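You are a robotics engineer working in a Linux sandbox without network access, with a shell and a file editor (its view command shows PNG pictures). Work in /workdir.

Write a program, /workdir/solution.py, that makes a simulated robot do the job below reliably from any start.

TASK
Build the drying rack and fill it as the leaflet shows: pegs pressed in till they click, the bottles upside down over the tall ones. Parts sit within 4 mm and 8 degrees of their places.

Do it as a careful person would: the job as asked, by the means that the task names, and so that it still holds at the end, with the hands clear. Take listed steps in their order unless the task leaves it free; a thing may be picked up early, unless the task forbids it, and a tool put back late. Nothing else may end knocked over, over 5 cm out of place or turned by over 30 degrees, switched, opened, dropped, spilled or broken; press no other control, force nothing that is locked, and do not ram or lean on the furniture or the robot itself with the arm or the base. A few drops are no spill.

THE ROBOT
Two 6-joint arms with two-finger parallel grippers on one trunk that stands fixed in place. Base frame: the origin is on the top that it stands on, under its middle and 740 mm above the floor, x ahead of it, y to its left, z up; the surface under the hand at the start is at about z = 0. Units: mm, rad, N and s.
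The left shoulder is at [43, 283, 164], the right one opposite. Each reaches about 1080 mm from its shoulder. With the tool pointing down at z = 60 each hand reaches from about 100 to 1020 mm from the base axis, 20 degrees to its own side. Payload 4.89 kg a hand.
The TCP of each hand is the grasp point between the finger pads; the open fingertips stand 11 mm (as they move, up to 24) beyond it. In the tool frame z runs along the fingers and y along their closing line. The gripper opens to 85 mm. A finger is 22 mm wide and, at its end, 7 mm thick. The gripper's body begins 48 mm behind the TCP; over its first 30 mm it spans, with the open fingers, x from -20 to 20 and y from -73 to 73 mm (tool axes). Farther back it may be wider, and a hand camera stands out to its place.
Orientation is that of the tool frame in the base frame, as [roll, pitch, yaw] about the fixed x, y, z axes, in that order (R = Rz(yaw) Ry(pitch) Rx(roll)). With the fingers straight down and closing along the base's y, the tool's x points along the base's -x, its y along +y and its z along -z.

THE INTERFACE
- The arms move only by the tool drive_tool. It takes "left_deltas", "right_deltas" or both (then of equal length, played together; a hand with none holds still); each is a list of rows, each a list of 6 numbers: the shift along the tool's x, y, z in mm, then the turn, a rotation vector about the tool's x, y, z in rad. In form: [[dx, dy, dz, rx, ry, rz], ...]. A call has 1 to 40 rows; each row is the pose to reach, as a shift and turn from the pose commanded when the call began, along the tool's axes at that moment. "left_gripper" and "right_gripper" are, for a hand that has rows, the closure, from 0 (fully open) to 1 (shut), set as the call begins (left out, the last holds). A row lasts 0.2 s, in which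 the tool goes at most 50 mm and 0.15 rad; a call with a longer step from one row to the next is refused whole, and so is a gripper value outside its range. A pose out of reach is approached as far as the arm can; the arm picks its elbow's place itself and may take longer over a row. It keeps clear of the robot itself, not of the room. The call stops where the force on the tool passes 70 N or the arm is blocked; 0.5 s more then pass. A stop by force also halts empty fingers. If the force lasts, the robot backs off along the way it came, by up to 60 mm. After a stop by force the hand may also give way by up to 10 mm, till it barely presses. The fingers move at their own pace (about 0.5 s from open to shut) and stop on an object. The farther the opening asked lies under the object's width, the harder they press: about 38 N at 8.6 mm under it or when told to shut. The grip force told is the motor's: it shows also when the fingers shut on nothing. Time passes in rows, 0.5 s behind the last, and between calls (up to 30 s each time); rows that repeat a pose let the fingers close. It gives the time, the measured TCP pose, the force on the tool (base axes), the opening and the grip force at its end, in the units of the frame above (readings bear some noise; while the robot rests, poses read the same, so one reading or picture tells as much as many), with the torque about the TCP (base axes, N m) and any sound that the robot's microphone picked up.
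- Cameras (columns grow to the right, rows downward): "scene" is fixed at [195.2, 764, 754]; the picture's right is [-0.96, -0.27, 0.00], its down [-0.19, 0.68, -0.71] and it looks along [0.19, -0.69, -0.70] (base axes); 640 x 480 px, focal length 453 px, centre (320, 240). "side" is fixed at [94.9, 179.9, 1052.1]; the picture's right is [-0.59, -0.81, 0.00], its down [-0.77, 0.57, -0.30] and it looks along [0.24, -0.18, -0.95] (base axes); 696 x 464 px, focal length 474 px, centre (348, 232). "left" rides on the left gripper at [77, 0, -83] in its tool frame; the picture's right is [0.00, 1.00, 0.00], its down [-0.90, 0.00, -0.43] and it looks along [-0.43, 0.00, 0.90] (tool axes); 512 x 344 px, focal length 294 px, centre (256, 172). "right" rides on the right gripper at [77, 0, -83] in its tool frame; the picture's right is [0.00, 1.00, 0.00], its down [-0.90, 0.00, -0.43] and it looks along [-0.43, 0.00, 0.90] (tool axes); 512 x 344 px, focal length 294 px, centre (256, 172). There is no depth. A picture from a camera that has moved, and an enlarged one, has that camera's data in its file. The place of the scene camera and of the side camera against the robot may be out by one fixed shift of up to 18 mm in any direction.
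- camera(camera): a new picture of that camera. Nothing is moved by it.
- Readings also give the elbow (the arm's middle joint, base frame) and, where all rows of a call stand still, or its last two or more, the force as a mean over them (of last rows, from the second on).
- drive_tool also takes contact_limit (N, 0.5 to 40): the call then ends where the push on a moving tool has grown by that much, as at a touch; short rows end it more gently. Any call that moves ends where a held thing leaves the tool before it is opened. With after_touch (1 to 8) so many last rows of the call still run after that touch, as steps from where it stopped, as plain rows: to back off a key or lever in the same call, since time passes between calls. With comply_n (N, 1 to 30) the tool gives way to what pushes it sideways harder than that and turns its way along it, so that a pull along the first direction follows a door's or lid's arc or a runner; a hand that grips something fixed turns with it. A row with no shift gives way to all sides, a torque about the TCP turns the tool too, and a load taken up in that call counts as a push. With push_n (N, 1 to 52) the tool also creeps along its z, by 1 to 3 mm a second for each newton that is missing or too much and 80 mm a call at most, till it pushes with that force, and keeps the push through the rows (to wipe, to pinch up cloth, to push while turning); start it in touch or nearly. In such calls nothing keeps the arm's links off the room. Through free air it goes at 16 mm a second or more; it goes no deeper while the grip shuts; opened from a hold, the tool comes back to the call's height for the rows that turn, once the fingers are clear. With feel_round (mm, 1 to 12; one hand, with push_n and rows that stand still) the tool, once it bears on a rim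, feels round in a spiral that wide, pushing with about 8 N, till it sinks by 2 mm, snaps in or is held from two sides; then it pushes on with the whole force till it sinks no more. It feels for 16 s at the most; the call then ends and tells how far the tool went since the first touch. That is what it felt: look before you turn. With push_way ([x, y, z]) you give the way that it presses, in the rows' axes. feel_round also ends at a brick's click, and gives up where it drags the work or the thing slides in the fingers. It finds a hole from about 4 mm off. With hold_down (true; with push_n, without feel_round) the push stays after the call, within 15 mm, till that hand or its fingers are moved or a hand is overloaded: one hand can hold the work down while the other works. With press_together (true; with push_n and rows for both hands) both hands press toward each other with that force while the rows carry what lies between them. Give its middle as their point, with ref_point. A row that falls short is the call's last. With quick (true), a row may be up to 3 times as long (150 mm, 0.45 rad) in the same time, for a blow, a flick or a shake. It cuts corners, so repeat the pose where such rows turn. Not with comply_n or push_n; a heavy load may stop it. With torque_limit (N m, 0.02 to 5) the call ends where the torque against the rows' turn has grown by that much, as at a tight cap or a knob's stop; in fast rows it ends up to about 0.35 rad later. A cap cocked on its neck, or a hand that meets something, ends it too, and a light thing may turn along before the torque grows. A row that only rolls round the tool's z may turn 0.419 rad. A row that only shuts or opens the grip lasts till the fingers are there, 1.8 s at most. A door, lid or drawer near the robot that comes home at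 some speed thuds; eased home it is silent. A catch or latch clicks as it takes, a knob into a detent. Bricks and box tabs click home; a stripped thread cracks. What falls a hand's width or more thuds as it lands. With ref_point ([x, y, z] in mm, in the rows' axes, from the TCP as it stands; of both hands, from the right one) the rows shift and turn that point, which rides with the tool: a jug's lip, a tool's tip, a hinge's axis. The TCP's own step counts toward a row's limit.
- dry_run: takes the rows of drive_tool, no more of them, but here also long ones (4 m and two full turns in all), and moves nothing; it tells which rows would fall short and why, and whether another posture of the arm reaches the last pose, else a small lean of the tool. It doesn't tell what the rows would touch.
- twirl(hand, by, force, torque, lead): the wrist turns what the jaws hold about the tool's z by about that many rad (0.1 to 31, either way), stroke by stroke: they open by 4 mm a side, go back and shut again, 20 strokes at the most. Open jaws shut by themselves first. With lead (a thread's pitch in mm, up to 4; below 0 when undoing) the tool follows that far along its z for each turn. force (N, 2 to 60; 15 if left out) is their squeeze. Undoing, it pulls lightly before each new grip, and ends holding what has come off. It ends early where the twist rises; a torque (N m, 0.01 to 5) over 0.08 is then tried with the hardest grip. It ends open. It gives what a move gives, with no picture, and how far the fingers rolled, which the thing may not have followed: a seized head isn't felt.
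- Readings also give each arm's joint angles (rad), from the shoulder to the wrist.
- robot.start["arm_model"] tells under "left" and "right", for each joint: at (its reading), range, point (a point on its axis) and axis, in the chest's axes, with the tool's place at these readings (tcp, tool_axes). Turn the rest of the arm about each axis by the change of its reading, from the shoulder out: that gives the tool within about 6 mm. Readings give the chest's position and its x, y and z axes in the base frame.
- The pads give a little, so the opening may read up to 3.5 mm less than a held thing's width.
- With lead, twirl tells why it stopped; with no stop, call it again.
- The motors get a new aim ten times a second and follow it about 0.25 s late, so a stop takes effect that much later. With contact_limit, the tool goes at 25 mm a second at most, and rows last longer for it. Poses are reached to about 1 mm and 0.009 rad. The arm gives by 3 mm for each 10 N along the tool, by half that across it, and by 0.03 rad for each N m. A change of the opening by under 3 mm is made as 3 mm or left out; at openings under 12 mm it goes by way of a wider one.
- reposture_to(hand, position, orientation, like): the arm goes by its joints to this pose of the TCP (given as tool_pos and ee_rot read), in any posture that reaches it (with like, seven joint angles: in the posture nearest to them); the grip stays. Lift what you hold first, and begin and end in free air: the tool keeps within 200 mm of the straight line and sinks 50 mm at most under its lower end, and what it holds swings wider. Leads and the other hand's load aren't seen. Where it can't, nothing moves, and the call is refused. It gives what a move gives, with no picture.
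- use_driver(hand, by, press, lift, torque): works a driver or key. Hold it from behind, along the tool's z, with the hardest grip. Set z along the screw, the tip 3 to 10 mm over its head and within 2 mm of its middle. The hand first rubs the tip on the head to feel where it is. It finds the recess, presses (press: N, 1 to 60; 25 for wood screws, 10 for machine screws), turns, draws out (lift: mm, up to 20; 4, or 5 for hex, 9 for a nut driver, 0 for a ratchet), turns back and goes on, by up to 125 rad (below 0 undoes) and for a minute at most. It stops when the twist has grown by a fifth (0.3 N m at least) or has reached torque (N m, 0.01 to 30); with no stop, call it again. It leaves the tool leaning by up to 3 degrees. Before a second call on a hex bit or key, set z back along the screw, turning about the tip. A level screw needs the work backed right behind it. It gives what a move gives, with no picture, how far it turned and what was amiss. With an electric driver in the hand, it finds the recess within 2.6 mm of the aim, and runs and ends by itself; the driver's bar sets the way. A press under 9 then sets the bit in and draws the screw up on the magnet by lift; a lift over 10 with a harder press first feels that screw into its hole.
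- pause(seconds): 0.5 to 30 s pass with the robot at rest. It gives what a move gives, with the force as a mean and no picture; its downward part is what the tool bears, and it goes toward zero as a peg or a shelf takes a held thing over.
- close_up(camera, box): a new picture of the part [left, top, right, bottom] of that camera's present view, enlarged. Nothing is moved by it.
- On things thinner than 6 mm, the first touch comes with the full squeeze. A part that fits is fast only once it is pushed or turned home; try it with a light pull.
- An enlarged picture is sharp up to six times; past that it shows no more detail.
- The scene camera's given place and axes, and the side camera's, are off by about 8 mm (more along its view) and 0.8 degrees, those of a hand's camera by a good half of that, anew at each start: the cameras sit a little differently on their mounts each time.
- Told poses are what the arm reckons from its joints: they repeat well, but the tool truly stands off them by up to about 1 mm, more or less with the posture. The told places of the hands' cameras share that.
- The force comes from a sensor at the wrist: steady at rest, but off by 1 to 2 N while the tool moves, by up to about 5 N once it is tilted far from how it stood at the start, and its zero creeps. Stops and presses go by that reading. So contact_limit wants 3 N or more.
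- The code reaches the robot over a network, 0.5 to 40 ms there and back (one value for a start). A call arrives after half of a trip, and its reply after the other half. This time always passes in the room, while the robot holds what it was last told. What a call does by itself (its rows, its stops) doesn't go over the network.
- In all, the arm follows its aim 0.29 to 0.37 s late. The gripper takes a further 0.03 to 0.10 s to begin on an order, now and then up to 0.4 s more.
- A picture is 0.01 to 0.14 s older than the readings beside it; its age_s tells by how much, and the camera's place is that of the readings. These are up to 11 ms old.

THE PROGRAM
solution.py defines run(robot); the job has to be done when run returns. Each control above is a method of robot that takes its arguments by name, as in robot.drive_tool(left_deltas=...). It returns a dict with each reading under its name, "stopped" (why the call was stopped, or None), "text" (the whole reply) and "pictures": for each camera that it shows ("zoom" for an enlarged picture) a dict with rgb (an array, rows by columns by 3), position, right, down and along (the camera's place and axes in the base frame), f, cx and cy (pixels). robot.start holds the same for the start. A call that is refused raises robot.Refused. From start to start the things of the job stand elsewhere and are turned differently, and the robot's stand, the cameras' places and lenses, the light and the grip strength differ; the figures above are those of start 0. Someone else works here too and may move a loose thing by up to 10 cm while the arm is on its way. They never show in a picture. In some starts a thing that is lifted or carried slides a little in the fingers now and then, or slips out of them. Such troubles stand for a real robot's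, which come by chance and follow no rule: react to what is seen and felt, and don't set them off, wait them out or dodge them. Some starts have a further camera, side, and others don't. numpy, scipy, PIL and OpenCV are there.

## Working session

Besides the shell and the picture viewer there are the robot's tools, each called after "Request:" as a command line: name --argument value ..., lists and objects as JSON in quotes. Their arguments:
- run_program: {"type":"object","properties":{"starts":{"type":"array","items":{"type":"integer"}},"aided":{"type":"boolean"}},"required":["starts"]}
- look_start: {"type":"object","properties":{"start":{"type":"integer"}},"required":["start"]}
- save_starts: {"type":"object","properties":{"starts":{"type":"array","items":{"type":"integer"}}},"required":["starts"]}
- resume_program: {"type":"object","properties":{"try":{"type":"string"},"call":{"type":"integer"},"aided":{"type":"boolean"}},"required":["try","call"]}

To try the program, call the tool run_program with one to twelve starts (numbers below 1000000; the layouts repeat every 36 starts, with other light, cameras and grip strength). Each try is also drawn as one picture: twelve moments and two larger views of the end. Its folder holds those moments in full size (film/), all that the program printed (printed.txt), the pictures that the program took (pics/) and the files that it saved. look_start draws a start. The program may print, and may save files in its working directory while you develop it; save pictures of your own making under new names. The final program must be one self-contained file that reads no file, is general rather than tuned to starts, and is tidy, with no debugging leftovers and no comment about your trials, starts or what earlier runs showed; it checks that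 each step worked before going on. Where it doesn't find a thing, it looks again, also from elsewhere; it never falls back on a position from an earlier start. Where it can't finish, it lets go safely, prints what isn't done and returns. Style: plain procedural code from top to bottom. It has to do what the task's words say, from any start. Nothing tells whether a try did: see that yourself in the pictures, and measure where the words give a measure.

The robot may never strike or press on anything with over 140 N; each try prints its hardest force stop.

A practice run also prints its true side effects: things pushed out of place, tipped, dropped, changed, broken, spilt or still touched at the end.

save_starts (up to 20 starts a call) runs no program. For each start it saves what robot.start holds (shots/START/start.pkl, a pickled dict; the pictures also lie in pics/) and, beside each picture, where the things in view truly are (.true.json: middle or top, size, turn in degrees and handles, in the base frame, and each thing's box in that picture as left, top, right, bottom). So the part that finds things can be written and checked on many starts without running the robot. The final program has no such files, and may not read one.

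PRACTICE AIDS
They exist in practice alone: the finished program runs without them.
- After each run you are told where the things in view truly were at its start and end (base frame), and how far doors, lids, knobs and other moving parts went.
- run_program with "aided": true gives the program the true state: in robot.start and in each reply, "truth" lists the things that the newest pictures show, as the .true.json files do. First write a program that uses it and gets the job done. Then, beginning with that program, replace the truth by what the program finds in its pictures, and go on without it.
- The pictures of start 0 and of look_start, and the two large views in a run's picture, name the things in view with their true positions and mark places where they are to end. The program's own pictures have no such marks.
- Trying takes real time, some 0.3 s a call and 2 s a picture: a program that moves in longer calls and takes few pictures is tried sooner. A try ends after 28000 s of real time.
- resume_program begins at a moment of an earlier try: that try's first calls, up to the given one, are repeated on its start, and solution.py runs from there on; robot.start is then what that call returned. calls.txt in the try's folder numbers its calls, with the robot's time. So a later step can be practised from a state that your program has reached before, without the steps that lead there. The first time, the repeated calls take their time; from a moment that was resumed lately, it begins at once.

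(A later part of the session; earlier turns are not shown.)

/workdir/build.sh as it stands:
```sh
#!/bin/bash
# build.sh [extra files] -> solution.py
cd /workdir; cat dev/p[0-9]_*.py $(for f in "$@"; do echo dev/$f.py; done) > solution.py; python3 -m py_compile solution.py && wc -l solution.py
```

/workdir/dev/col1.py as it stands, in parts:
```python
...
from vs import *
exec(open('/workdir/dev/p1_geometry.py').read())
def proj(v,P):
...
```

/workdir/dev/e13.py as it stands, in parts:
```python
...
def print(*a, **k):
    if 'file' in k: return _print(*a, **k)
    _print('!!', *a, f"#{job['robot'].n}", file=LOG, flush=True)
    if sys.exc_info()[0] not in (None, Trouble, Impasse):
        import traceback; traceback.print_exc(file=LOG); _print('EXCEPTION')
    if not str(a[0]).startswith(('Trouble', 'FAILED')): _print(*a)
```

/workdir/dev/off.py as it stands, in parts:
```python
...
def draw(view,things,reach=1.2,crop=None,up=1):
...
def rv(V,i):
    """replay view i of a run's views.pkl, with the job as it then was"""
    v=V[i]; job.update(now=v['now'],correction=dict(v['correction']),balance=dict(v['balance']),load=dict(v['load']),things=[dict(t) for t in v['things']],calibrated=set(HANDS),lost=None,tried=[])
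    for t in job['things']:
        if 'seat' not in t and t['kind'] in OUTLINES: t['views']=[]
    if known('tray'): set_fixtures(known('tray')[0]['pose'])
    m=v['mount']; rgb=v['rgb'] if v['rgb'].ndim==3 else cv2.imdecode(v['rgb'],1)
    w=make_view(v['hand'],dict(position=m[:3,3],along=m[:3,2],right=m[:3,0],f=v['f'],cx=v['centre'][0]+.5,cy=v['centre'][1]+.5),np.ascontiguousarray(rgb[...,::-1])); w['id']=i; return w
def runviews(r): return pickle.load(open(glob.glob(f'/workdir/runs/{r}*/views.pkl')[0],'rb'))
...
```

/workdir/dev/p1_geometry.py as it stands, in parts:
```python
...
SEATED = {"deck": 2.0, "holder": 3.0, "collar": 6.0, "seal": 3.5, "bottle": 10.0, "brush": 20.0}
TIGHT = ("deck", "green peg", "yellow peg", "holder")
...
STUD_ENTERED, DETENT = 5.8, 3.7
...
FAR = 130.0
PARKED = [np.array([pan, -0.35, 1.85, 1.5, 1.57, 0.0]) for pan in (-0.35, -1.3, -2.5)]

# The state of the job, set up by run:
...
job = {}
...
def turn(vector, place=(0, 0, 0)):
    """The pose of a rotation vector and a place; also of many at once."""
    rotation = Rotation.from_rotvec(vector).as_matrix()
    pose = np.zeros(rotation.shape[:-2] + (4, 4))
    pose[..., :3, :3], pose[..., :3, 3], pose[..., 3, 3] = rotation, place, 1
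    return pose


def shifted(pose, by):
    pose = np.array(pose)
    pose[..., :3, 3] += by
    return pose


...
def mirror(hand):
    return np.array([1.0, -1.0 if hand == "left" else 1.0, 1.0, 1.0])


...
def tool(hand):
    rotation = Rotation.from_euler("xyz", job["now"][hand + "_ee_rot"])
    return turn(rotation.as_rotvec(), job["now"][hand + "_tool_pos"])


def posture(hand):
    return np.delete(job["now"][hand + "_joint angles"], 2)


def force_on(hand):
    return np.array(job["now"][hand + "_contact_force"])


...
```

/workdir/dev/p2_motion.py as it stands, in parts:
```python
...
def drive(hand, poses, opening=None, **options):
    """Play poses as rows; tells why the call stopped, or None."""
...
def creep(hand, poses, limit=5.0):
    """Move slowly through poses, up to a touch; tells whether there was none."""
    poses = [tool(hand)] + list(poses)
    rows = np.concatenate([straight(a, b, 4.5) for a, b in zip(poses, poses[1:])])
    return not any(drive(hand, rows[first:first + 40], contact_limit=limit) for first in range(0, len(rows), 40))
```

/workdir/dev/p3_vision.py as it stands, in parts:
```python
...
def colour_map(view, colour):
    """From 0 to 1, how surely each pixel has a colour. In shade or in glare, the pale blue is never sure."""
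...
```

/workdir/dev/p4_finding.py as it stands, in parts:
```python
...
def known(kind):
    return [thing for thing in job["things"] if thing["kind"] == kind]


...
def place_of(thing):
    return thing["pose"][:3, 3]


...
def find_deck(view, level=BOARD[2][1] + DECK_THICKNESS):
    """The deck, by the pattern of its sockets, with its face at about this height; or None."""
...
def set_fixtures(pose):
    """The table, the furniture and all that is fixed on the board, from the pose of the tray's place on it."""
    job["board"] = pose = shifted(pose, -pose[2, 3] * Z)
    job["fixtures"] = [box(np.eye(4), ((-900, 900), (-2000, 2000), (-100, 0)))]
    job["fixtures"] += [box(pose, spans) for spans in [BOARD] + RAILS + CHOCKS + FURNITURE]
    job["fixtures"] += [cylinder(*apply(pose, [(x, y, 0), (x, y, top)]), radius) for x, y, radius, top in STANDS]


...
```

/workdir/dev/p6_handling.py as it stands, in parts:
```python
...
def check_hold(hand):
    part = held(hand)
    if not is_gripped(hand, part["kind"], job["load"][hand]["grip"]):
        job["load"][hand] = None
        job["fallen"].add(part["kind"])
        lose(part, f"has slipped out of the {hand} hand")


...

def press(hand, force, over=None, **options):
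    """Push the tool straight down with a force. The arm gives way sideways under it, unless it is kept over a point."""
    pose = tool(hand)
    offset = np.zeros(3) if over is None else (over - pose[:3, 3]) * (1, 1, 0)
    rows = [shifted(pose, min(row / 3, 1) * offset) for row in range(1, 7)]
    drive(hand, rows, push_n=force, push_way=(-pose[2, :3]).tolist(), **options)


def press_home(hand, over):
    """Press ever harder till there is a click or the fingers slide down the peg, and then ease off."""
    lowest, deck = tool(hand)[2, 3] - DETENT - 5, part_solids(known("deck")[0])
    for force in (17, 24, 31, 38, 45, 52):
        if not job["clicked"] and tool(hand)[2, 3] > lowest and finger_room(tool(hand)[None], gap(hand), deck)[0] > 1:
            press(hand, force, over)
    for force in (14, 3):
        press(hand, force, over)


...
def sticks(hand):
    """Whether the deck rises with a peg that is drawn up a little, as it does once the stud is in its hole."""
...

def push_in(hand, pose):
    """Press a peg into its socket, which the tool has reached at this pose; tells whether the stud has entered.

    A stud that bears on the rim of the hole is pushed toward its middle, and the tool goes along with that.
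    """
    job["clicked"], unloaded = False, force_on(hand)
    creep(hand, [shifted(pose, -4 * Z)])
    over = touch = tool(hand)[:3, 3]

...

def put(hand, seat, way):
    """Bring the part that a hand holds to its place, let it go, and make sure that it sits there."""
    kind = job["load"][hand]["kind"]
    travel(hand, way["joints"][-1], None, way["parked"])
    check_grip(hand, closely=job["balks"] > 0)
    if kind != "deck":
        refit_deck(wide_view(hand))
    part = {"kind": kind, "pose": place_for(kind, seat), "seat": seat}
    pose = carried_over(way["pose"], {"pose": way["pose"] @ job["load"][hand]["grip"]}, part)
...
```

```bash
cd /workdir && cp -r dev /tmp/dev_bak10 && cat dev/ed.py && python3 - <<'EOF'
import sys; sys.path.insert(0,'dev')
p6=open('dev/p6_handling.py').read()
a=p6.index('def press(hand, force'); b=p6.index('def press_home')
p6=p6[:a]+'''def press(hand, force, over=None, **options):
    """Push the tool straight down with a force. The arm gives way outward under it, unless it is kept over a point."""
    pose, outward = tool(hand), turn(posture(hand)[0] * Z)[:3, 0] * mirror(hand)[:3]
    drift = DRIFT * (force - force_on(hand)[2]) * outward
    offset = np.zeros(3) if over is None else (over - pose[:3, 3] - drift) * (1, 1, 0)
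    rows = [shifted(pose, min(row / 3, 1) * offset) for row in range(1, 7)]
    drive(hand, rows, push_n=force, push_way=(-pose[2, :3]).tolist(), **options)


'''+p6[b:]
a=p6.index('def push_in(hand, pose)'); b=p6.index('def put(hand, seat, way)')
p6=p6[:a]+'''def has_sunk(hand, level):
    """Whether the tool, with its part still in the fingers, has come down to a level."""
    check_hold(hand)
    return tool(hand)[2, 3] < level


def nudge(hand, level, unloaded):
    """Press lightly till the tool has sunk to a level; gives the point that it was last kept over.

    A part that bears on the rim of its hole is pushed toward the middle, and the tool goes along with that.
    """
    over = tool(hand)[:3, 3]
    for force in (10, 10, 14):
        press(hand, force, over)
        if has_sunk(hand, level):
            break
        over = over + np.clip(0.5 * (force_on(hand) - unloaded), -1, 1)
    return over


def push_in(hand, pose):
    """Press a peg into its socket, which the tool has reached at this pose; tells whether the stud has entered."""
    job["clicked"], unloaded = False, force_on(hand)
    creep(hand, [shifted(pose, -4 * Z)])
    touch = tool(hand)[:3, 3]
    level = max(pose[2, 3] + STUD_ENTERED, touch[2] - 1)
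    over = nudge(hand, level, unloaded)
    if not has_sunk(hand, level):
        press(hand, 10, feel_round=2)
        press(hand, 3)
        over = tool(hand)[:3, 3]
        press(hand, 20, over)
        press(hand, 3, over)
    is_beside = tool(hand)[2, 3] < pose[2, 3] + 1 or np.linalg.norm((over - touch)[:2]) > 7
    if not job["clicked"] and (is_beside or not has_sunk(hand, level)) and not sticks(hand):
        return False
    press_home(hand, over)
    return True


def lower(hand, pose):
    """Lower a part into its place, which the tool has reached at this pose; tells whether it has gone in."""
    kind, unloaded = job["load"][hand]["kind"], force_on(hand)
    level = pose[2, 3] + SEATED[kind]
    creep(hand, [shifted(pose, -4 * Z)])
    if kind in TIGHT and not has_sunk(hand, level):
        press(hand, 3, nudge(hand, level, unloaded))
        if not has_sunk(hand, level):
            press(hand, 10, feel_round=4)
            press(hand, 3)
    return has_sunk(hand, level)


'''+p6[b:]
open('dev/p6_handling.py','w').write(p6)
p1=open('dev/p1_geometry.py').read()
old='''PARKED = [np.array([pan, -0.35, 1.85, 1.5, 1.57, 0.0]) for pan in (-0.35, -1.3, -2.5)]
'''
assert old in p1
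p1=p1.replace(old, old+'''
# How far the tool drifts away from its shoulder for each newton that it pushes down with.
DRIFT = 0.075
''')
open('dev/p1_geometry.py','w').write(p1)
EOF
./build.sh dbg e7
```

```text
def sub(path, old, new, count=1):
    s=open(path).read()
    assert s.count(old)>=1, (path, old[:60])
    open(path,'w').write(s.replace(old,new,count))
def between(path, start, end, new):
    s=open(path).read(); i=s.index(start); j=s.index(end,i+1) if end else len(s)
    open(path,'w').write(s[:i]+new+s[j:])
P1,P2,P3,P4,P5,P6=[f'/workdir/dev/{n}.py' for n in ('p1_geometry','p2_motion','p3_vision','p4_finding','p5_planning','p6_handling')]
2296 solution.py
```

Request:
run_program --starts '[21,22,23,24,25,28]' --aided true

```text
start 21: the program ran to its end; ended at 1341 s after 915 calls; force stops 0; side effects: none; picture: runs/038_start21/film.png
truly, at the start (base frame, mm): white peg deck middle [410.0, 250.0, 24.0], turned -90.0 degrees; small blue bottle middle [449.0, -37.0, 62.0], turned -179.0 degrees; small blue bottle middle [373.0, -412.0, 62.0], turned -87.0 degrees; small blue bottle middle [462.0, -402.0, 62.0], turned -143.0 degrees; black collar middle [287.0, 310.0, 15.0], turned -90.0 degrees; orange seal middle [315.0, -200.0, 17.0], turned -90.0 degrees; black collar middle [199.0, 42.0, 15.0], turned -98.0 degrees; orange seal middle [315.0, -275.0, 17.0], turned -90.0 degrees; pink neck brush middle [382.0, -355.0, 70.0], turned -90.0 degrees; tall green peg middle [230.0, -190.0, 51.0], turned -90.0 degrees; tall green peg middle [230.0, -245.0, 51.0], turned -90.0 degrees; tall green peg middle [230.0, -300.0, 51.0], turned -90.0 degrees; short yellow peg middle [283.0, 367.0, 12.0], turned 14.0 degrees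; short yellow peg middle [193.0, 245.0, 12.0], turned 179.0 degrees; short yellow peg middle [165.0, 295.0, 6.0], turned 130.0 degrees; short yellow peg middle [206.0, 410.0, 6.0], turned 103.0 degrees
truly, at the end (base frame, mm): white peg deck middle [319.0, -19.0, 36.0], turned -90.0 degrees; small blue bottle middle [360.0, 66.0, 79.0], turned -31.0 degrees; small blue bottle middle [359.0, 8.0, 79.0], turned -152.0 degrees; small blue bottle middle [360.0, -52.0, 79.0], turned -51.0 degrees; black collar middle [276.0, 8.0, 32.0], turned -120.0 degrees; orange seal middle [276.0, -48.0, 26.0], turned -59.0 degrees; black collar middle [277.0, 61.0, 32.0], turned 173.0 degrees; orange seal middle [278.0, -100.0, 26.0], turned -60.0 degrees; teal brush holder middle [360.0, -104.0, 54.0], turned 175.0 degrees; pink neck brush middle [360.0, -104.0, 91.0], turned -30.0 degrees; tall green peg middle [358.0, 65.0, 67.0], turned -75.0 degrees; tall green peg middle [359.0, 7.0, 67.0], turned -60.0 degrees; tall green peg middle [359.0, -51.0, 67.0], turned -75.0 degrees; short yellow peg middle [277.0, -46.0, 48.0], turned -145.0 degrees; short yellow peg middle [277.0, 62.0, 48.0], turned 78.0 degrees; short yellow peg middle [277.0, 8.0, 48.0], turned -89.0 degrees
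Trouble: there is no free way for the right arm.
Trouble: there is no free way for the right arm.
Trouble: the seal has slipped out of the right hand.
The rack is built and filled.

start 22: the program ran to its end; ended at 1260 s after 926 calls; force stops 0; side effects: none; picture: runs/038_start22/film.png
truly, at the start (base frame, mm): white peg deck middle [410.0, 250.0, 24.0], turned -90.0 degrees; small blue bottle middle [440.0, -146.0, 62.0], turned -65.0 degrees; small blue bottle middle [120.0, -161.0, 21.0], turned 82.0 degrees; small blue bottle middle [395.0, -266.0, 62.0], turned -82.0 degrees; black collar middle [254.0, 276.0, 15.0], turned 5.0 degrees; orange seal middle [315.0, -200.0, 17.0], turned -90.0 degrees; black collar middle [204.0, 115.0, 15.0], turned 153.0 degrees; orange seal middle [315.0, -275.0, 17.0], turned -90.0 degrees; teal brush holder middle [142.0, -266.0, 16.0], turned 78.0 degrees; pink neck brush middle [382.0, -355.0, 70.0], turned -90.0 degrees; tall green peg middle [230.0, -190.0, 51.0], turned -90.0 degrees; tall green peg middle [230.0, -245.0, 51.0], turned -90.0 degrees; tall green peg middle [230.0, -300.0, 51.0], turned -90.0 degrees; short yellow peg middle [169.0, 291.0, 6.0], turned 103.0 degrees; short yellow peg middle [301.0, 238.0, 12.0], turned 38.0 degrees; short yellow peg middle [167.0, 347.0, 6.0], turned -166.0 degrees
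truly, at the end (base frame, mm): white peg deck middle [319.0, -20.0, 36.0], turned -89.0 degrees; small blue bottle middle [359.0, 64.0, 79.0], turned -114.0 degrees; small blue bottle middle [360.0, -51.0, 79.0], turned -119.0 degrees; small blue bottle middle [360.0, 6.0, 79.0], turned -112.0 degrees; black collar middle [277.0, 6.0, 32.0], turned -10.0 degrees; orange seal middle [278.0, -47.0, 26.0], turned -62.0 degrees; black collar middle [277.0, 60.0, 32.0], turned 155.0 degrees; orange seal middle [279.0, -101.0, 26.0], turned -27.0 degrees; teal brush holder middle [360.0, -105.0, 54.0], turned 39.0 degrees; pink neck brush middle [359.0, -104.0, 91.0], turned -29.0 degrees; tall green peg middle [358.0, 64.0, 67.0], turned -74.0 degrees; tall green peg middle [359.0, 6.0, 67.0], turned -60.0 degrees; tall green peg middle [360.0, -52.0, 67.0], turned -61.0 degrees; short yellow peg middle [277.0, -48.0, 48.0], turned -135.0 degrees; short yellow peg middle [277.0, 6.0, 48.0], turned 131.0 degrees; short yellow peg middle [278.0, -102.0, 48.0], turned -90.0 degrees
Trouble: the collar is no longer where it was.
The rack is built and filled.

start 23: the program ran to its end; ended at 72 s after 172 calls; force stops 0; side effects: none; picture: runs/038_start23/film.png
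truly, at the start (base frame, mm): white peg deck middle [410.0, 400.0, 24.0], turned -90.0 degrees; small blue bottle middle [414.0, -53.0, 62.0], turned 29.0 degrees; small blue bottle middle [399.0, -150.0, 62.0], turned 24.0 degrees; small blue bottle middle [478.0, -230.0, 62.0], turned -52.0 degrees; black collar middle [220.0, 380.0, 15.0], turned 79.0 degrees; orange seal middle [315.0, -50.0, 17.0], turned -90.0 degrees; black collar middle [219.0, 294.0, 15.0], turned 100.0 degrees; orange seal middle [315.0, -125.0, 17.0], turned -90.0 degrees; teal brush holder middle [277.0, -239.0, 37.0], turned -21.0 degrees; pink neck brush middle [382.0, -205.0, 70.0], turned -90.0 degrees; tall green peg middle [230.0, -40.0, 51.0], turned -90.0 degrees; tall green peg middle [230.0, -95.0, 51.0], turned -90.0 degrees; tall green peg middle [230.0, -150.0, 51.0], turned -90.0 degrees; short yellow peg middle [172.0, 558.0, 6.0], turned -70.0 degrees; short yellow peg middle [277.0, 429.0, 12.0], turned 126.0 degrees; short yellow peg middle [299.0, 507.0, 12.0], turned 120.0 degrees
truly, at the end (base frame, mm): white peg deck middle [410.0, 400.0, 24.0], turned -90.0 degrees; small blue bottle middle [414.0, -53.0, 62.0], turned 29.0 degrees; small blue bottle middle [399.0, -150.0, 62.0], turned 24.0 degrees; small blue bottle middle [478.0, -230.0, 62.0], turned -52.0 degrees; black collar middle [220.0, 380.0, 15.0], turned 79.0 degrees; orange seal middle [315.0, -50.0, 17.0], turned -90.0 degrees; black collar middle [219.0, 294.0, 15.0], turned 100.0 degrees; orange seal middle [315.0, -125.0, 17.0], turned -90.0 degrees; teal brush holder middle [277.0, -239.0, 37.0], turned -21.0 degrees; pink neck brush middle [382.0, -205.0, 70.0], turned -90.0 degrees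; tall green peg middle [230.0, -40.0, 51.0], turned -90.0 degrees; tall green peg middle [230.0, -95.0, 51.0], turned -90.0 degrees; tall green peg middle [230.0, -150.0, 51.0], turned -90.0 degrees; short yellow peg middle [172.0, 558.0, 6.0], turned -70.0 degrees; short yellow peg middle [277.0, 429.0, 12.0], turned 126.0 degrees; short yellow peg middle [299.0, 507.0, 12.0], turned 120.0 degrees
Trouble: the left camera could not be calibrated.
Trouble: the left camera could not be calibrated.
Trouble: the left camera could not be calibrated.
Trouble: the left camera could not be calibrated.
Stopping: a step has failed again and again.
Not in place: green peg, green peg, green peg, yellow peg, yellow peg, yellow peg, yellow peg, holder, collar, collar, seal, seal, bottle, bottle, bottle, brush.

start 24: the program ran to its end; ended at 1314 s after 979 calls; force stops 0; side effects: none; picture: runs/038_start24/film.png
truly, at the start (base frame, mm): white peg deck middle [410.0, 250.0, 24.0], turned -90.0 degrees; small blue bottle middle [451.0, -223.0, 62.0], turned -92.0 degrees; small blue bottle middle [483.0, -496.0, 21.0], turned 174.0 degrees; small blue bottle middle [473.0, -353.0, 62.0], turned 160.0 degrees; black collar middle [270.0, 292.0, 15.0], turned -74.0 degrees; orange seal middle [315.0, -200.0, 17.0], turned -90.0 degrees; black collar middle [188.0, 190.0, 14.0], turned 88.0 degrees; orange seal middle [315.0, -275.0, 17.0], turned -90.0 degrees; teal brush holder middle [144.0, -278.0, 16.0], turned 86.0 degrees; pink neck brush middle [382.0, -355.0, 70.0], turned -90.0 degrees; tall green peg middle [230.0, -190.0, 51.0], turned -90.0 degrees; tall green peg middle [230.0, -245.0, 51.0], turned -90.0 degrees; tall green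 peg middle [230.0, -300.0, 51.0], turned -90.0 degrees; short yellow peg middle [177.0, 295.0, 8.0], turned -43.0 degrees; short yellow peg middle [246.0, 235.0, 12.0], turned -142.0 degrees; short yellow peg middle [277.0, 356.0, 12.0], turned -56.0 degrees
truly, at the end (base frame, mm): white peg deck middle [319.0, -18.0, 36.0], turned -90.0 degrees; small blue bottle middle [361.0, 66.0, 79.0], turned -114.0 degrees; small blue bottle middle [360.0, -50.0, 79.0], turned -156.0 degrees; small blue bottle middle [358.0, 8.0, 79.0], turned 9.0 degrees; black collar middle [278.0, 9.0, 32.0], turned -90.0 degrees; orange seal middle [277.0, -45.0, 26.0], turned -35.0 degrees; black collar middle [278.0, 63.0, 32.0], turned 59.0 degrees; orange seal middle [276.0, -100.0, 26.0], turned -61.0 degrees; teal brush holder middle [358.0, -104.0, 54.0], turned -98.0 degrees; pink neck brush middle [357.0, -104.0, 91.0], turned -30.0 degrees; tall green peg middle [359.0, 65.0, 68.0], turned -79.0 degrees; tall green peg middle [359.0, 7.0, 67.0], turned -62.0 degrees; tall green peg middle [358.0, -51.0, 67.0], turned -61.0 degrees; short yellow peg middle [277.0, 9.0, 48.0], turned 82.0 degrees; short yellow peg middle [276.0, -99.0, 48.0], turned 43.0 degrees; short yellow peg middle [276.0, -45.0, 48.0], turned -156.0 degrees
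Trouble: the left arm was stopped: stopped in row 6 (left hand): the held thing left the tool; the commanded pose is now the measured one.
Trouble: the holder has slipped out of the left hand.
The rack is built and filled.

start 25: the program ran to its end; ended at 1368 s after 1003 calls; force stops 0; side effects: none; picture: runs/038_start25/film.png
truly, at the start (base frame, mm): white peg deck middle [410.0, 250.0, 24.0], turned -90.0 degrees; small blue bottle middle [471.0, -30.0, 62.0], turned 104.0 degrees; small blue bottle middle [402.0, -301.0, 62.0], turned -66.0 degrees; small blue bottle middle [341.0, -407.0, 62.0], turned -178.0 degrees; black collar middle [288.0, 335.0, 15.0], turned -150.0 degrees; orange seal middle [315.0, -200.0, 17.0], turned -90.0 degrees; black collar middle [189.0, 83.0, 14.0], turned -82.0 degrees; orange seal middle [315.0, -275.0, 17.0], turned -90.0 degrees; teal brush holder middle [155.0, -264.0, 31.0], turned 110.0 degrees; pink neck brush middle [382.0, -355.0, 70.0], turned -90.0 degrees; tall green peg middle [230.0, -190.0, 51.0], turned -90.0 degrees; tall green peg middle [230.0, -245.0, 51.0], turned -90.0 degrees; tall green peg middle [230.0, -300.0, 51.0], turned -90.0 degrees; short yellow peg middle [185.0, 343.0, 6.0], turned -101.0 degrees; short yellow peg middle [168.0, 279.0, 6.0], turned -50.0 degrees; short yellow peg middle [276.0, 280.0, 12.0], turned -128.0 degrees
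truly, at the end (base frame, mm): white peg deck middle [320.0, -23.0, 36.0], turned -90.0 degrees; small blue bottle middle [360.0, 62.0, 79.0], turned 48.0 degrees; small blue bottle middle [360.0, 3.0, 79.0], turned -85.0 degrees; small blue bottle middle [361.0, -55.0, 79.0], turned -31.0 degrees; black collar middle [278.0, 4.0, 32.0], turned -166.0 degrees; orange seal middle [279.0, -49.0, 26.0], turned -62.0 degrees; black collar middle [277.0, 58.0, 32.0], turned -53.0 degrees; orange seal middle [278.0, -104.0, 26.0], turned 0.0 degrees; teal brush holder middle [360.0, -108.0, 54.0], turned 139.0 degrees; pink neck brush middle [360.0, -107.0, 91.0], turned -31.0 degrees; tall green peg middle [360.0, 61.0, 67.0], turned -76.0 degrees; tall green peg middle [360.0, 3.0, 67.0], turned -60.0 degrees; tall green peg middle [360.0, -55.0, 67.0], turned -60.0 degrees; short yellow peg middle [277.0, -104.0, 48.0], turned 155.0 degrees; short yellow peg middle [278.0, -50.0, 48.0], turned -30.0 degrees; short yellow peg middle [278.0, 5.0, 48.0], turned 50.0 degrees
Trouble: the yellow peg lies otherwise than it seemed.
Trouble: the holder is no longer where it was.
The rack is built and filled.

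start 28: the program ran to its end; ended at 1227 s after 894 calls; force stops 0; side effects: none; picture: runs/038_start28/film.png
truly, at the start (base frame, mm): white peg deck middle [410.0, 250.0, 24.0], turned -90.0 degrees; small blue bottle middle [404.0, -193.0, 62.0], turned 139.0 degrees; small blue bottle middle [358.0, -414.0, 62.0], turned 88.0 degrees; small blue bottle middle [319.0, -488.0, 21.0], turned 1.0 degrees; black collar middle [177.0, 232.0, 12.0], turned 176.0 degrees; orange seal middle [315.0, -200.0, 17.0], turned -90.0 degrees; black collar middle [198.0, 86.0, 15.0], turned -72.0 degrees; orange seal middle [315.0, -275.0, 17.0], turned -90.0 degrees; teal brush holder middle [280.0, -343.0, 37.0], turned 152.0 degrees; pink neck brush middle [382.0, -355.0, 70.0], turned -90.0 degrees; tall green peg middle [230.0, -190.0, 51.0], turned -90.0 degrees; tall green peg middle [230.0, -245.0, 51.0], turned -90.0 degrees; tall green peg middle [230.0, -300.0, 51.0], turned -90.0 degrees; short yellow peg middle [260.0, 292.0, 12.0], turned -90.0 degrees; short yellow peg middle [200.0, 369.0, 12.0], turned -135.0 degrees; short yellow peg middle [270.0, 361.0, 12.0], turned -147.0 degrees
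truly, at the end (base frame, mm): white peg deck middle [321.0, -23.0, 36.0], turned -89.0 degrees; small blue bottle middle [361.0, 61.0, 79.0], turned -20.0 degrees; small blue bottle middle [360.0, 4.0, 79.0], turned 78.0 degrees; small blue bottle middle [360.0, -55.0, 79.0], turned -132.0 degrees; black collar middle [278.0, 3.0, 32.0], turned -154.0 degrees; orange seal middle [279.0, -50.0, 26.0], turned -77.0 degrees; black collar middle [278.0, 57.0, 32.0], turned -57.0 degrees; orange seal middle [280.0, -105.0, 26.0], turned -44.0 degrees; teal brush holder middle [362.0, -108.0, 54.0], turned 154.0 degrees; pink neck brush middle [362.0, -108.0, 91.0], turned -30.0 degrees; tall green peg middle [360.0, 61.0, 67.0], turned -75.0 degrees; tall green peg middle [360.0, 3.0, 67.0], turned -60.0 degrees; tall green peg middle [361.0, -55.0, 67.0], turned -60.0 degrees; short yellow peg middle [278.0, 3.0, 48.0], turned 4.0 degrees; short yellow peg middle [280.0, -105.0, 48.0], turned -6.0 degrees; short yellow peg middle [279.0, -51.0, 48.0], turned 50.0 degrees
Trouble: the yellow peg was missed by the fingers.
The rack is built and filled.
```

```bash
cd /workdir && head -40 runs/038_start23/log.txt | cut -c1-220; cat dev/p4_finding.py; cat dev/off.py
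```

```text
  scan v0 left {'deck': 1}
  scan v1 right {'deck': 1}
calibrate ['left'] #10 t6
!! Trouble: the left camera could not be calibrated. #50
calibrate ['left'] #50 t21
!! Trouble: the left camera could not be calibrated. #90
calibrate ['left'] #90 t36
!! Trouble: the left camera could not be calibrated. #130
calibrate ['left'] #130 t51
!! Trouble: the left camera could not be calibrated. #170
!! Stopping: a step has failed again and again. #170
clear_hands [] #170 t66
!! Not in place: green peg, green peg, green peg, yellow peg, yellow peg, yellow peg, yellow peg, holder, collar, collar, seal, seal, bottle, bottle, bottle, brush. #172
end 172 71.6 MB 225.152 cpu 5.604616294


# ---------------------------------------------------------------- finding things

def known(kind):
    return [thing for thing in job["things"] if thing["kind"] == kind]


def loose(kind=None):
    """The parts that are not yet in their places."""
    return [thing for thing in job["things"] if "views" in thing and kind in (None, thing["kind"])]


def place_of(thing):
    return thing["pose"][:3, 3]


def held(hand):
    load = job["load"][hand]
    return {"kind": load["kind"], "pose": tool(hand) @ load["grip"]}


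def forget(thing):
    job["things"] = [other for other in job["things"] if other is not thing]


def is_clear(thing):
    return thing["match"] > 0.5 and thing["in sight"] > 0.45


def upended(thing):
    """A part turned end for end about the middle of its coloured length."""
    bare = LENGTH["brush"] - BRISTLES if thing["kind"] == "brush" else 0
    return dict(thing, pose=thing["pose"] @ turn(np.pi * X, -bare * Z))


def blobs(mask, least):
    """The pixels of each patch of a mask that is not too small, the largest first."""
    _, labels, stats, _ = cv2.connectedComponentsWithStats(np.uint8(mask))
    found = []
    for label in np.argsort(-stats[1:, 4])[:(stats[1:, 4] > least).sum()] + 1:
        left, top, width, height = stats[label, :4]
        found.append(np.argwhere(labels[top:top + height, left:left + width] == label)[:, ::-1] + (left, top))
    return found


def find_tray(view):
    """The tray, if all of it shows; or None."""
    for pixels in blobs((colour_map(view, "teal") > 0.5) & ~view["robot"], 3000)[:1]:
        middle, size, degrees = cv2.minAreaRect(np.float32(on_level(view, pixels, TRAY_RIM)[:, :2]))
        short = turn(np.radians(degrees + 90 * (size[0] > size[1])) * Z)[:3, 0]
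        tray = {"kind": "tray", "pose": frame(np.r_[middle, 0], Z, short * np.sign(short[0]))}
        tray = fit(tray, [view], (8, 5, 3, 2), (30, 30, 4, 0.001))
        return tray if is_clear(tray) and np.allclose(sorted(size), np.multiply(TRAY_HALF, 2), atol=25) else None
    return None


def find_deck(view, level=BOARD[2][1] + DECK_THICKNESS):
    """The deck, by the pattern of its sockets, with its face at about this height; or None."""
    spots = [[on_level(view, pixels.mean(0), level + SOCKET_HEIGHT) for pixels in
              blobs((colour_map(view, colour) > 0.5) & ~view["robot"], 40)[:20]] for colour in ("yellow", "green")]
    poses = []
    for yellow, green, a, b in itertools.product(*spots, SOCKET_TOPS[:4], SOCKET_TOPS[4:]):
        if abs(np.linalg.norm(green - yellow) - np.linalg.norm(b - a)) < 9:
            pose = frame((green + yellow) / 2, Z, green - yellow) @ np.linalg.inv(frame((a + b) / 2, Z, b - a))
            farther = np.linalg.norm(b - a) / np.linalg.norm(green - yellow) - 1
            poses.append(shifted(pose, farther * ((green + yellow) / 2 - camera(view)[:3, 3])))
    if not poses:
        return None
    pixels = project(view, apply(np.array(poses), (SOCKET_TOPS[:, None] + 5.5 * ROUND[::3]).reshape(-1, 3)))[0]
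    votes = (sample(colour_map(view, "yellow"), pixels[:, :32]).sum(1)
             + sample(colour_map(view, "green"), pixels[:, 32:]).sum(1))
    deck = fit({"kind": "deck", "pose": poses[np.argmax(votes)]}, [view], (8, 6, 4, 3, 2), (30, 30, 15, 0.15))
    return deck if is_clear(deck) and votes.max() > 22 else None


def find_leaflet(views):
    """Note where the leaflet leans behind the tray; or, if no view tells, all the room that it may take."""
    tries = [{"kind": "leaflet", "pose": job["board"] @ frame(LEAFLET_MIDDLE + y * Y, LEAFLET_FACING)}
             for y in range(-90, 91, 30)]
    fits = [fit(leaflet, views, (25, 15, 8, 4, 2), (20, 40, 2, 0.01)) for leaflet in tries if views]
    fits = sorted((leaflet for leaflet in fits if leaflet["match"] > 0.3), key=lambda leaflet: -leaflet["match"])
    for leaflet in known("leaflet"):
        forget(leaflet)
    job["things"] += fits[:1] or [tries[0], tries[-1]]


def silhouette(view, thing, only_coloured=False):
    """A mask of the pixels that a part covers."""
    kind = thing["kind"]
    rims = [apply(thing["pose"], radius * ROUND + (height - LENGTH[kind] / 2) * Z) for height, radius in OUTLINES[kind]]
    if only_coloured and kind in RINGS:
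        hole = np.logical_and(paint(view, [rims[2]]), paint(view, [rims[3]]))
        return np.uint8((paint(view, [np.r_[rims[0], rims[1]]]) > 0) & ~hole)
    parts = [np.r_[a, b] for a, b in zip(rims, rims[1:])]
    if only_coloured and kind == "brush":
        return np.uint8((paint(view, parts[:2]) > 0) & (paint(view, parts[3:]) == 0))
    return np.uint8(paint(view, parts) > 0)


def ground(point):
    """The height of the deck, a rail, the board or the table under a point."""
    floors = [(deck["pose"], [(-h, h) for h in DECK_HALF], place_of(deck)[2]) for deck in known("deck")]
    floors += [(job["board"], spans[:2], spans[2][1]) for spans in RAILS + [BOARD]]
    for pose, spans, height in floors:
        if all(low < value < high for value, (low, high) in zip(apply(np.linalg.inv(pose), [point])[0], spans)):
            return height
    return 0.0


def resting_height(kind, axis):
    """How high the middle of a part is above its lowest point."""
    return LENGTH[kind] / 2 * abs(axis[2]) + RADIUS[kind] * np.hypot(*axis[:2])


def settle(thing):
    """Take the noise out of the pose of a lying peg, a flat ring or the standing brush, as they rest on the ground."""
    kind, axis = thing["kind"], thing["pose"][:3, 2]
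    stands = kind in RINGS + ("brush",) and axis[2] > 0.98
    if thing["views"] and (stands or "peg" in kind and abs(axis[2]) < 0.2):
        height, axis = (LENGTH[kind] / 2, Z) if stands else (RADIUS[kind], axis * (1, 1, 0))
        pose = frame(np.r_[place_of(thing)[:2], ground(place_of(thing)) + height], axis)
        resting = fit(dict(thing, pose=pose), thing["views"], (3, 2, 1.2), (5, 5, 0.05, 0.001))
        ends = apply(resting["pose"], np.outer((-0.4, 0.4), LENGTH[kind] * Z))
        if (agrees(thing, resting, 25 if kind == "brush" else 5, 12) and resting["match"] > thing["match"] - 0.08
                and (stands or distances(ends, job["fixtures"]).min() > 3)):
            thing.update(resting)


def slide_onto(view, thing, evidence, pixels):
    """Slide a part over the table till its shape best covers a patch of its colour; gives a score and the part."""
    shape = silhouette(view, thing, only_coloured=True)
    left, top, width, tall = cv2.boundingRect(shape)
    (middle,), (scale,) = project(view, [place_of(thing)])
    shrink = min(1.0, scale / (1.0 if thing["kind"] in RINGS else RADIUS[thing["kind"]] / 5))
    if min(width, tall) * shrink < 4:
        return 0.0, thing
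    low, high = np.maximum(pixels.min(0) - (width, tall), 0), pixels.max(0) + (width, tall)
    patch, shape = [cv2.resize(np.float32(image), None, None, shrink, shrink, cv2.INTER_AREA) for image in
                    (evidence[low[1]:high[1], low[0]:high[0]], shape[top:top + tall, left:left + width])]
    shape = np.pad(shape, 4)
    whole = cv2.fillConvexPoly(shape.copy(), cv2.convexHull(cv2.findNonZero(shape)), 1)
    band = cv2.dilate(whole, np.ones((5, 5))) - whole
    response = cv2.filter2D(patch, -1, shape / shape.sum() - 0.6 * band / band.sum(), anchor=(4, 4),
                            borderType=cv2.BORDER_CONSTANT)
    _, score, _, corner = cv2.minMaxLoc(response)
    place = on_level(view, middle + np.divide(corner, shrink) + low - (left, top), place_of(thing)[2])
    covered = min(shape.sum() / shrink ** 2 / len(pixels), 1)
    return score + 0.1 * covered, dict(thing, pose=shifted(thing["pose"], place - place_of(thing)))


def guesses(view, kind, evidence, pixels, families):
    """Ways for a part to rest that would explain a patch of its colour: the best from each family of axes."""
    def guess(axis, middle):
        height = resting_height(kind, axis)
        floor = ground(on_level(view, middle, DECK_LEVEL / 2 + height) - (axis[2] > 0) * LENGTH[kind] / 2 * axis)
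        place = on_level(view, middle, floor + height)
        return slide_onto(view, {"kind": kind, "pose": frame(place, axis)}, evidence, pixels)

    rough = [sorted((guess(axis, pixels.mean(0)) for axis in axes), key=lambda entry: -entry[0]) for axes in families]
    found = [guess(thing["pose"][:3, 2], project(view, [place_of(thing)])[0][0])
             for family in rough for _, thing in family[:2]]
    return [thing for score, thing in found if score > max(0.33, max(entry[0] for entry in found) - 0.2)]


def best_fit(candidates, views):
    """The best of some poses of a part, each tried both ways round, though a slim one never stands on its tip.

    A poor fit is tried again from nearby.
    """
    def best_of(things):
        things = things + [upended(thing) for thing in things if thing["kind"] not in RINGS + ("deck",)]
        things = [thing for thing in things if thing["kind"] not in SLIM or thing["pose"][2, 2] > -0.85]
        return max((fit(thing, views) for thing in things), key=lambda thing: thing["match"] + 0.2 * thing["in sight"])

    best = best_of(candidates)
    if best["kind"] == "collar" and best["match"] < 0.85:
        return best_of([best] + [dict(thing, pose=shifted(thing["pose"], 3.5 * way))
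                                 for thing in candidates for way in ROUND[::4]])
    if abs(best["pose"][2, 2]) < 0.5 and (best["kind"] == "brush" or 0.4 < best["match"] < 0.75):
        return best_of([dict(best, pose=best["pose"] @ turn(0 * Z, by * Z)) for by in (0, -8, 8, -16, 16)])
    return best


def recognise(view, kind, evidence, pixels):
    """The part that shows as a patch of its colour, or None. One that has fallen may also lean on something."""
    best = None
    for families in (AT_REST, LEANING) if kind in job["fallen"] else (AT_REST,):
        candidates = [] if best and best["match"] > 0.8 else guesses(view, kind, evidence, pixels, families)
        found = best_fit(candidates, [view]) if candidates else None
        if found and is_clear(found) and (best is None or found["match"] > best["match"] + 0.04):
            best = found
    return best


def mouth_end(holder, view):
    """1 if the dark mouth of the holder is at its top, -1 if it is at the other end, 0 if the view does not tell."""
    pose, half = fit(holder, [view], (3, 2, 1.2), (3, 3, 3, 0.1))["pose"], LENGTH["holder"] / 2
    eye = apply(np.linalg.inv(pose), [camera(view)[:3, 3]])[0]
    pixels = project(view, apply(pose, np.sign(eye[2]) * half * Z + np.multiply.outer((11, 14.5), ROUND)))[0]
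    shows = sample(np.pad(colour_map(view, "teal") * ~view["robot"], 1), pixels + 1)[1] > 0.5
    if abs(eye[2]) < half + 0.22 * np.hypot(*eye[:2]) or shows.mean() < 0.75:
        return 0
    inside, rim = sample(view["smooth"], pixels).sum(-1) + 10
    return np.sign(eye[2] * (np.median(rim / inside) - 1.3))


def right_way_round(thing, views):
    """A part, or the same upended if the views show it so. The holder is told by its mouth alone."""
    if thing["kind"] != "holder":
        return best_fit([thing], views)
    return upended(thing) if sum(mouth_end(thing, view) for view in views) < 0 else thing


def is_on_table(point):
    x, y, _ = apply(np.linalg.inv(job["board"]), [point])[0]
    return -370 < x < 400 and abs(y) < 590 and np.hypot(*point[:2]) > 65


def is_on_deck(thing):
    places = [apply(np.linalg.inv(deck["pose"]), [place_of(thing)])[0] for deck in known("deck") if deck is not thing]
    return any((np.abs(place[:2]) < np.add(DECK_HALF, 10)).all() for place in places)


def detect(view, kind, explained):
    """Add the parts of a kind that show in a view outside the explained pixels, and mark their pixels too."""
    member = colour_map(view, COLOUR[kind])
    for pixels in blobs((member > 0.5) | view["robot"], 25) if COLOUR[kind] == "black" else ():
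        explained[tuple(pixels.T[::-1])] |= view["robot"][tuple(pixels.T[::-1])].any()
    for _ in range(2):
        count = len(job["things"])
        for pixels in blobs((member > 0.5) & ~explained, 25)[:25]:
            place = on_level(view, pixels.mean(0), 20)
            area = (~explained[tuple(pixels.T[::-1])]).sum() * project(view, [place])[1][0] ** 2
            if not (0.4 * RADIUS[kind] ** 2 + 70 < area < 60000 and is_on_table(place)):
                continue
            thing = recognise(view, kind, np.where(explained, 0, member - 0.5), pixels)
            if thing is None or not is_on_table(place_of(thing)):
                continue
            taken = [solid for other in known(kind) for solid in part_solids(other)] if kind in RINGS else room_solids()
            if distances(thing["pose"][None, :3, 3], taken)[0] > LENGTH[kind] / 2 * (kind in RINGS) - 2:
                job["things"].append(dict(thing, views=[view]))
                explained |= cv2.dilate(silhouette(view, thing), np.ones((5, 5))) > 0
        if len(job["things"]) == count:
            break


def scan(view):
    """Bring what is known of the loose parts up to date with a view. Till a camera is calibrated, it only
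    serves to find the deck."""
    if view["hand"] in job["calibrated"]:
        follow_board(view)
        for thing in loose():
            again = fit(thing, [view], (4, 2, 1.5), (4, 4, 3, 0.1))
            if is_clear(again):
                thing["views"] = thing["views"][-1:] + [view]
                thing.update(fit(thing, thing["views"], (3, 2, 1.2)))
            elif again["in sight"] > 0.7 and again["match"] < 0.35:
                forget(thing)
            elif again["in sight"] > 0.45 and len(thing["views"]) == 1 and is_on_deck(thing):
                forget(thing)
    deck = None if known("deck") else find_deck(view)
    if deck is not None:
        job["things"].append(dict(deck, views=[]))
    if view["hand"] not in job["calibrated"] or not known("deck"):
        return
    follow_deck()
    explained = view["robot"].copy()
    for thing in job["things"]:
        if thing["kind"] in OUTLINES:
            mask = silhouette(view, thing)
        else:
            coloured = {"deck": slice(2, None), "tray": slice(5 if loose("deck") else 4)}.get(thing["kind"], slice(1))
            mask = paint(view, [corners(solid) for solid in part_solids(thing)[coloured]])
        explained |= cv2.dilate(mask, np.ones((5, 5))) > 0
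    for kind in ("bottle", "brush", "green peg", "holder", "yellow peg", "seal", "collar"):
        detect(view, kind, explained)
    view["maps"].clear()


def balance_colours(view, tray):
    """Take the colour cast of a camera from the bare board beside the tray."""
    spots = [(x, y, BOARD[2][1]) for x in np.r_[-118:-85:8, 90:180:8] for y in range(-120, 121, 8)]
    pixels = np.int32(project(view, apply(tray["pose"], spots))[0])
    pixels = pixels[((pixels >= 0) & (pixels < view["rgb"].shape[1::-1])).all(1)]
    wood = np.median(view["rgb"][tuple(pixels.T[::-1])][~view["robot"][tuple(pixels.T[::-1])]], 0)
    job["balance"][view["hand"]] = WOOD * wood[1] / wood
    view["maps"].clear()


def set_fixtures(pose):
    """The table, the furniture and all that is fixed on the board, from the pose of the tray's place on it."""
    job["board"] = pose = shifted(pose, -pose[2, 3] * Z)
    job["fixtures"] = [box(np.eye(4), ((-900, 900), (-2000, 2000), (-100, 0)))]
    job["fixtures"] += [box(pose, spans) for spans in [BOARD] + RAILS + CHOCKS + FURNITURE]
    job["fixtures"] += [cylinder(*apply(pose, [(x, y, 0), (x, y, top)]), radius) for x, y, radius, top in STANDS]


def follow_board(view):
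    """The tray has some play on the board, and the board on the table; so its own edges and stands are looked for."""
    middle = frame(np.mean(BOARD[0]) * X)
    board = fit({"kind": "board", "pose": job["board"] @ middle}, [view], (5, 3, 2, 1.2), (1, 1, 0.01, 0.0001))
    if board["match"] > 0.4 and board["in sight"] > 0.15:
        set_fixtures(board["pose"] @ np.linalg.inv(middle))
# offline harness
import sys,time; sys.path.insert(0,'/workdir/dev'); sys.path.insert(0,'/workdir')
from vs import *
import os
for p in sorted(glob.glob('/workdir/dev/p[0-9]_*.py')): exec(compile(open(p).read(),p,'exec'))
np.set_printoptions(suppress=True,precision=2,linewidth=170)
def reset():
    job.clear(); job.update(fallen=set(),tried=[],things=[],fixtures=[],load={h:None for h in HANDS},random=np.random.default_rng(0),correction={h:np.eye(4) for h in HANDS},balance={h:np.ones(3) for h in HANDS},focal={h:293.9 for h in HANDS})
reset()
def from_shot(p):
    now={}
    for h in HANDS:
        now[h+'_tool_pos']=p['tool'][h][:3,3]; now[h+'_ee_rot']=Rotation.from_matrix(p['tool'][h][:3,:3]).as_euler('xyz'); now[h+'_joint angles']=np.insert(p['q'][h],2,0); now[h+'_finger_gap']=p['gap'][h]
    job['now']=now; return make_view(p['cam'],p,p['rgb'])
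def from_view(v):
    job['now']=v['now']; m=v['mount']
    w=make_view(v['hand'],dict(position=m[:3,3],along=m[:3,2],right=m[:3,0],f=v['f'],cx=v['centre'][0],cy=v['centre'][1]),v['rgb']); return w
def draw(view,things,reach=1.2,crop=None,up=1):
    im=view['rgb'].copy(); e=cv2.morphologyEx(view['robot'].astype(np.uint8),cv2.MORPH_GRADIENT,np.ones((3,3)))>0; im[e]=(255,0,255)
    im=cv2.resize(im,None,fx=up,fy=up,interpolation=cv2.INTER_CUBIC); allp=[]
    for t in things:
        P,N,o,c,f,sh=find_edges(t,view,[],reach)
        if not len(P): continue
        for p,q,cc in zip(project(view,P)[0],project(view,P+N*o[:,None])[0],c):
            cv2.circle(im,tuple(np.int32(((p+.5)*up-.5)*8)),8,(255,0,0),-1,cv2.LINE_AA,3)
        allp.append(project(view,P)[0]*up)
    if crop and allp:
        a=np.concatenate(allp); lo=np.maximum(a.min(0)-crop,0).astype(int); hi=(a.max(0)+crop).astype(int); im=im[lo[1]:hi[1],lo[0]:hi[0]]
    return im
def rv(V,i):
    """replay view i of a run's views.pkl, with the job as it then was"""
    v=V[i]; job.update(now=v['now'],correction=dict(v['correction']),balance=dict(v['balance']),load=dict(v['load']),things=[dict(t) for t in v['things']],calibrated=set(HANDS),lost=None,tried=[])
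    for t in job['things']:
        if 'seat' not in t and t['kind'] in OUTLINES: t['views']=[]
    if known('tray'): set_fixtures(known('tray')[0]['pose'])
    m=v['mount']; rgb=v['rgb'] if v['rgb'].ndim==3 else cv2.imdecode(v['rgb'],1)
    w=make_view(v['hand'],dict(position=m[:3,3],along=m[:3,2],right=m[:3,0],f=v['f'],cx=v['centre'][0]+.5,cy=v['centre'][1]+.5),np.ascontiguousarray(rgb[...,::-1])); w['id']=i; return w
def runviews(r): return pickle.load(open(glob.glob(f'/workdir/runs/{r}*/views.pkl')[0],'rb'))
def crop(v,p,half=70,colour=None,things=()):
    q,s=project(v,[p]); q=q[0]; h=half/s[0]*0.75
    M=np.float32([[160/(2*h),0,-(q[0]-h)*160/(2*h)],[0,160/(2*h),-(q[1]-h)*160/(2*h)]])
    a=cv2.warpAffine(v['rgb'],M,(160,160),flags=cv2.INTER_CUBIC)
    b=np.dstack([cv2.warpAffine(np.uint8(colour_map(v,colour)*255*(1-.6*v['robot'])),M,(160,160))]*3) if colour else a.copy()
    for t in things:
        P=find_edges(t,v,[],1.2)[0]
        for x in (project(v,P)[0]@M[:,:2].T+M[:,2] if len(P) else ()): cv2.circle(b,tuple(np.int32(x*8)),6,(255,0,0),-1,cv2.LINE_AA,3)
    return np.hstack([a,b])
def grid(ims,labels=None,cols=4):
    ims=[np.ascontiguousarray(i) for i in ims]
    for i,im in enumerate(ims): cv2.putText(im,str(labels[i] if labels else i),(3,12),0,0.42,(255,255,0),1,cv2.LINE_AA)
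    ims=ims+[0*ims[0]]*(-len(ims)%cols)
    cv2.imwrite('/workdir/m.png',np.vstack([np.hstack(ims[k:k+cols]) for k in range(0,len(ims),cols)])[...,::-1])
def sees(v,p,b=20):
    q=project(v,[p])[0][0]; H,W=v['rgb'].shape[:2]
    return b<q[0]<W-b and b<q[1]<H-b and not v['robot'][int(q[1]),int(q[0])] and apply(np.linalg.inv(camera(v)),[p])[0,2]>0
```

```bash
cd /workdir && cat > /tmp/t1.py <<'EOF'
exec(open('/workdir/dev/off.py').read())
V=runviews('038_start23')
print([(t['kind'],place_of(t),t['pose'][:3,2],t.get('match'),t.get('in sight')) for t in V[2]['things']])
ims=[]
for i in (0,1):
    v=rv(V,i); job['balance']=dict(V[2]['balance']); job['things']=[dict(t) for t in V[2]['things'] if t['kind']!='deck']; set_fixtures(known('tray')[0]['pose'])
    d=find_deck(v); print(i, d and (place_of(d), d['match'], d['in sight']))
    m=np.dstack([colour_map(v,'yellow'),colour_map(v,'green'),colour_map(v,'white')])
    ims.append(np.hstack([draw(v,[d] if d else []),np.uint8(m*255)]))
im=np.vstack(ims); cv2.imwrite('m.png',cv2.resize(im,None,fx=1400/im.shape[1],fy=1400/im.shape[1],interpolation=cv2.INTER_AREA)[...,::-1])
EOF
python3 /tmp/t1.py
```

```text
[('tray', array([318.28, 129.93,   0.  ]), array([0., 0., 1.]), None, None), ('leaflet', array([600.45,  40.47, 138.  ]), array([-0.88, -0.  ,  0.48]), None, None), ('leaflet', array([600.1 , 220.47, 138.  ]), array([-0.88, -0.  ,  0.48]), None, None), ('deck', array([318.28, 129.93,  23.6 ]), array([0., 0., 1.]), None, None)]
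0 (array([410.58, 400.04,  11.57]), np.float64(0.9395738319634473), np.float64(0.5692307692307692))
1 None
```

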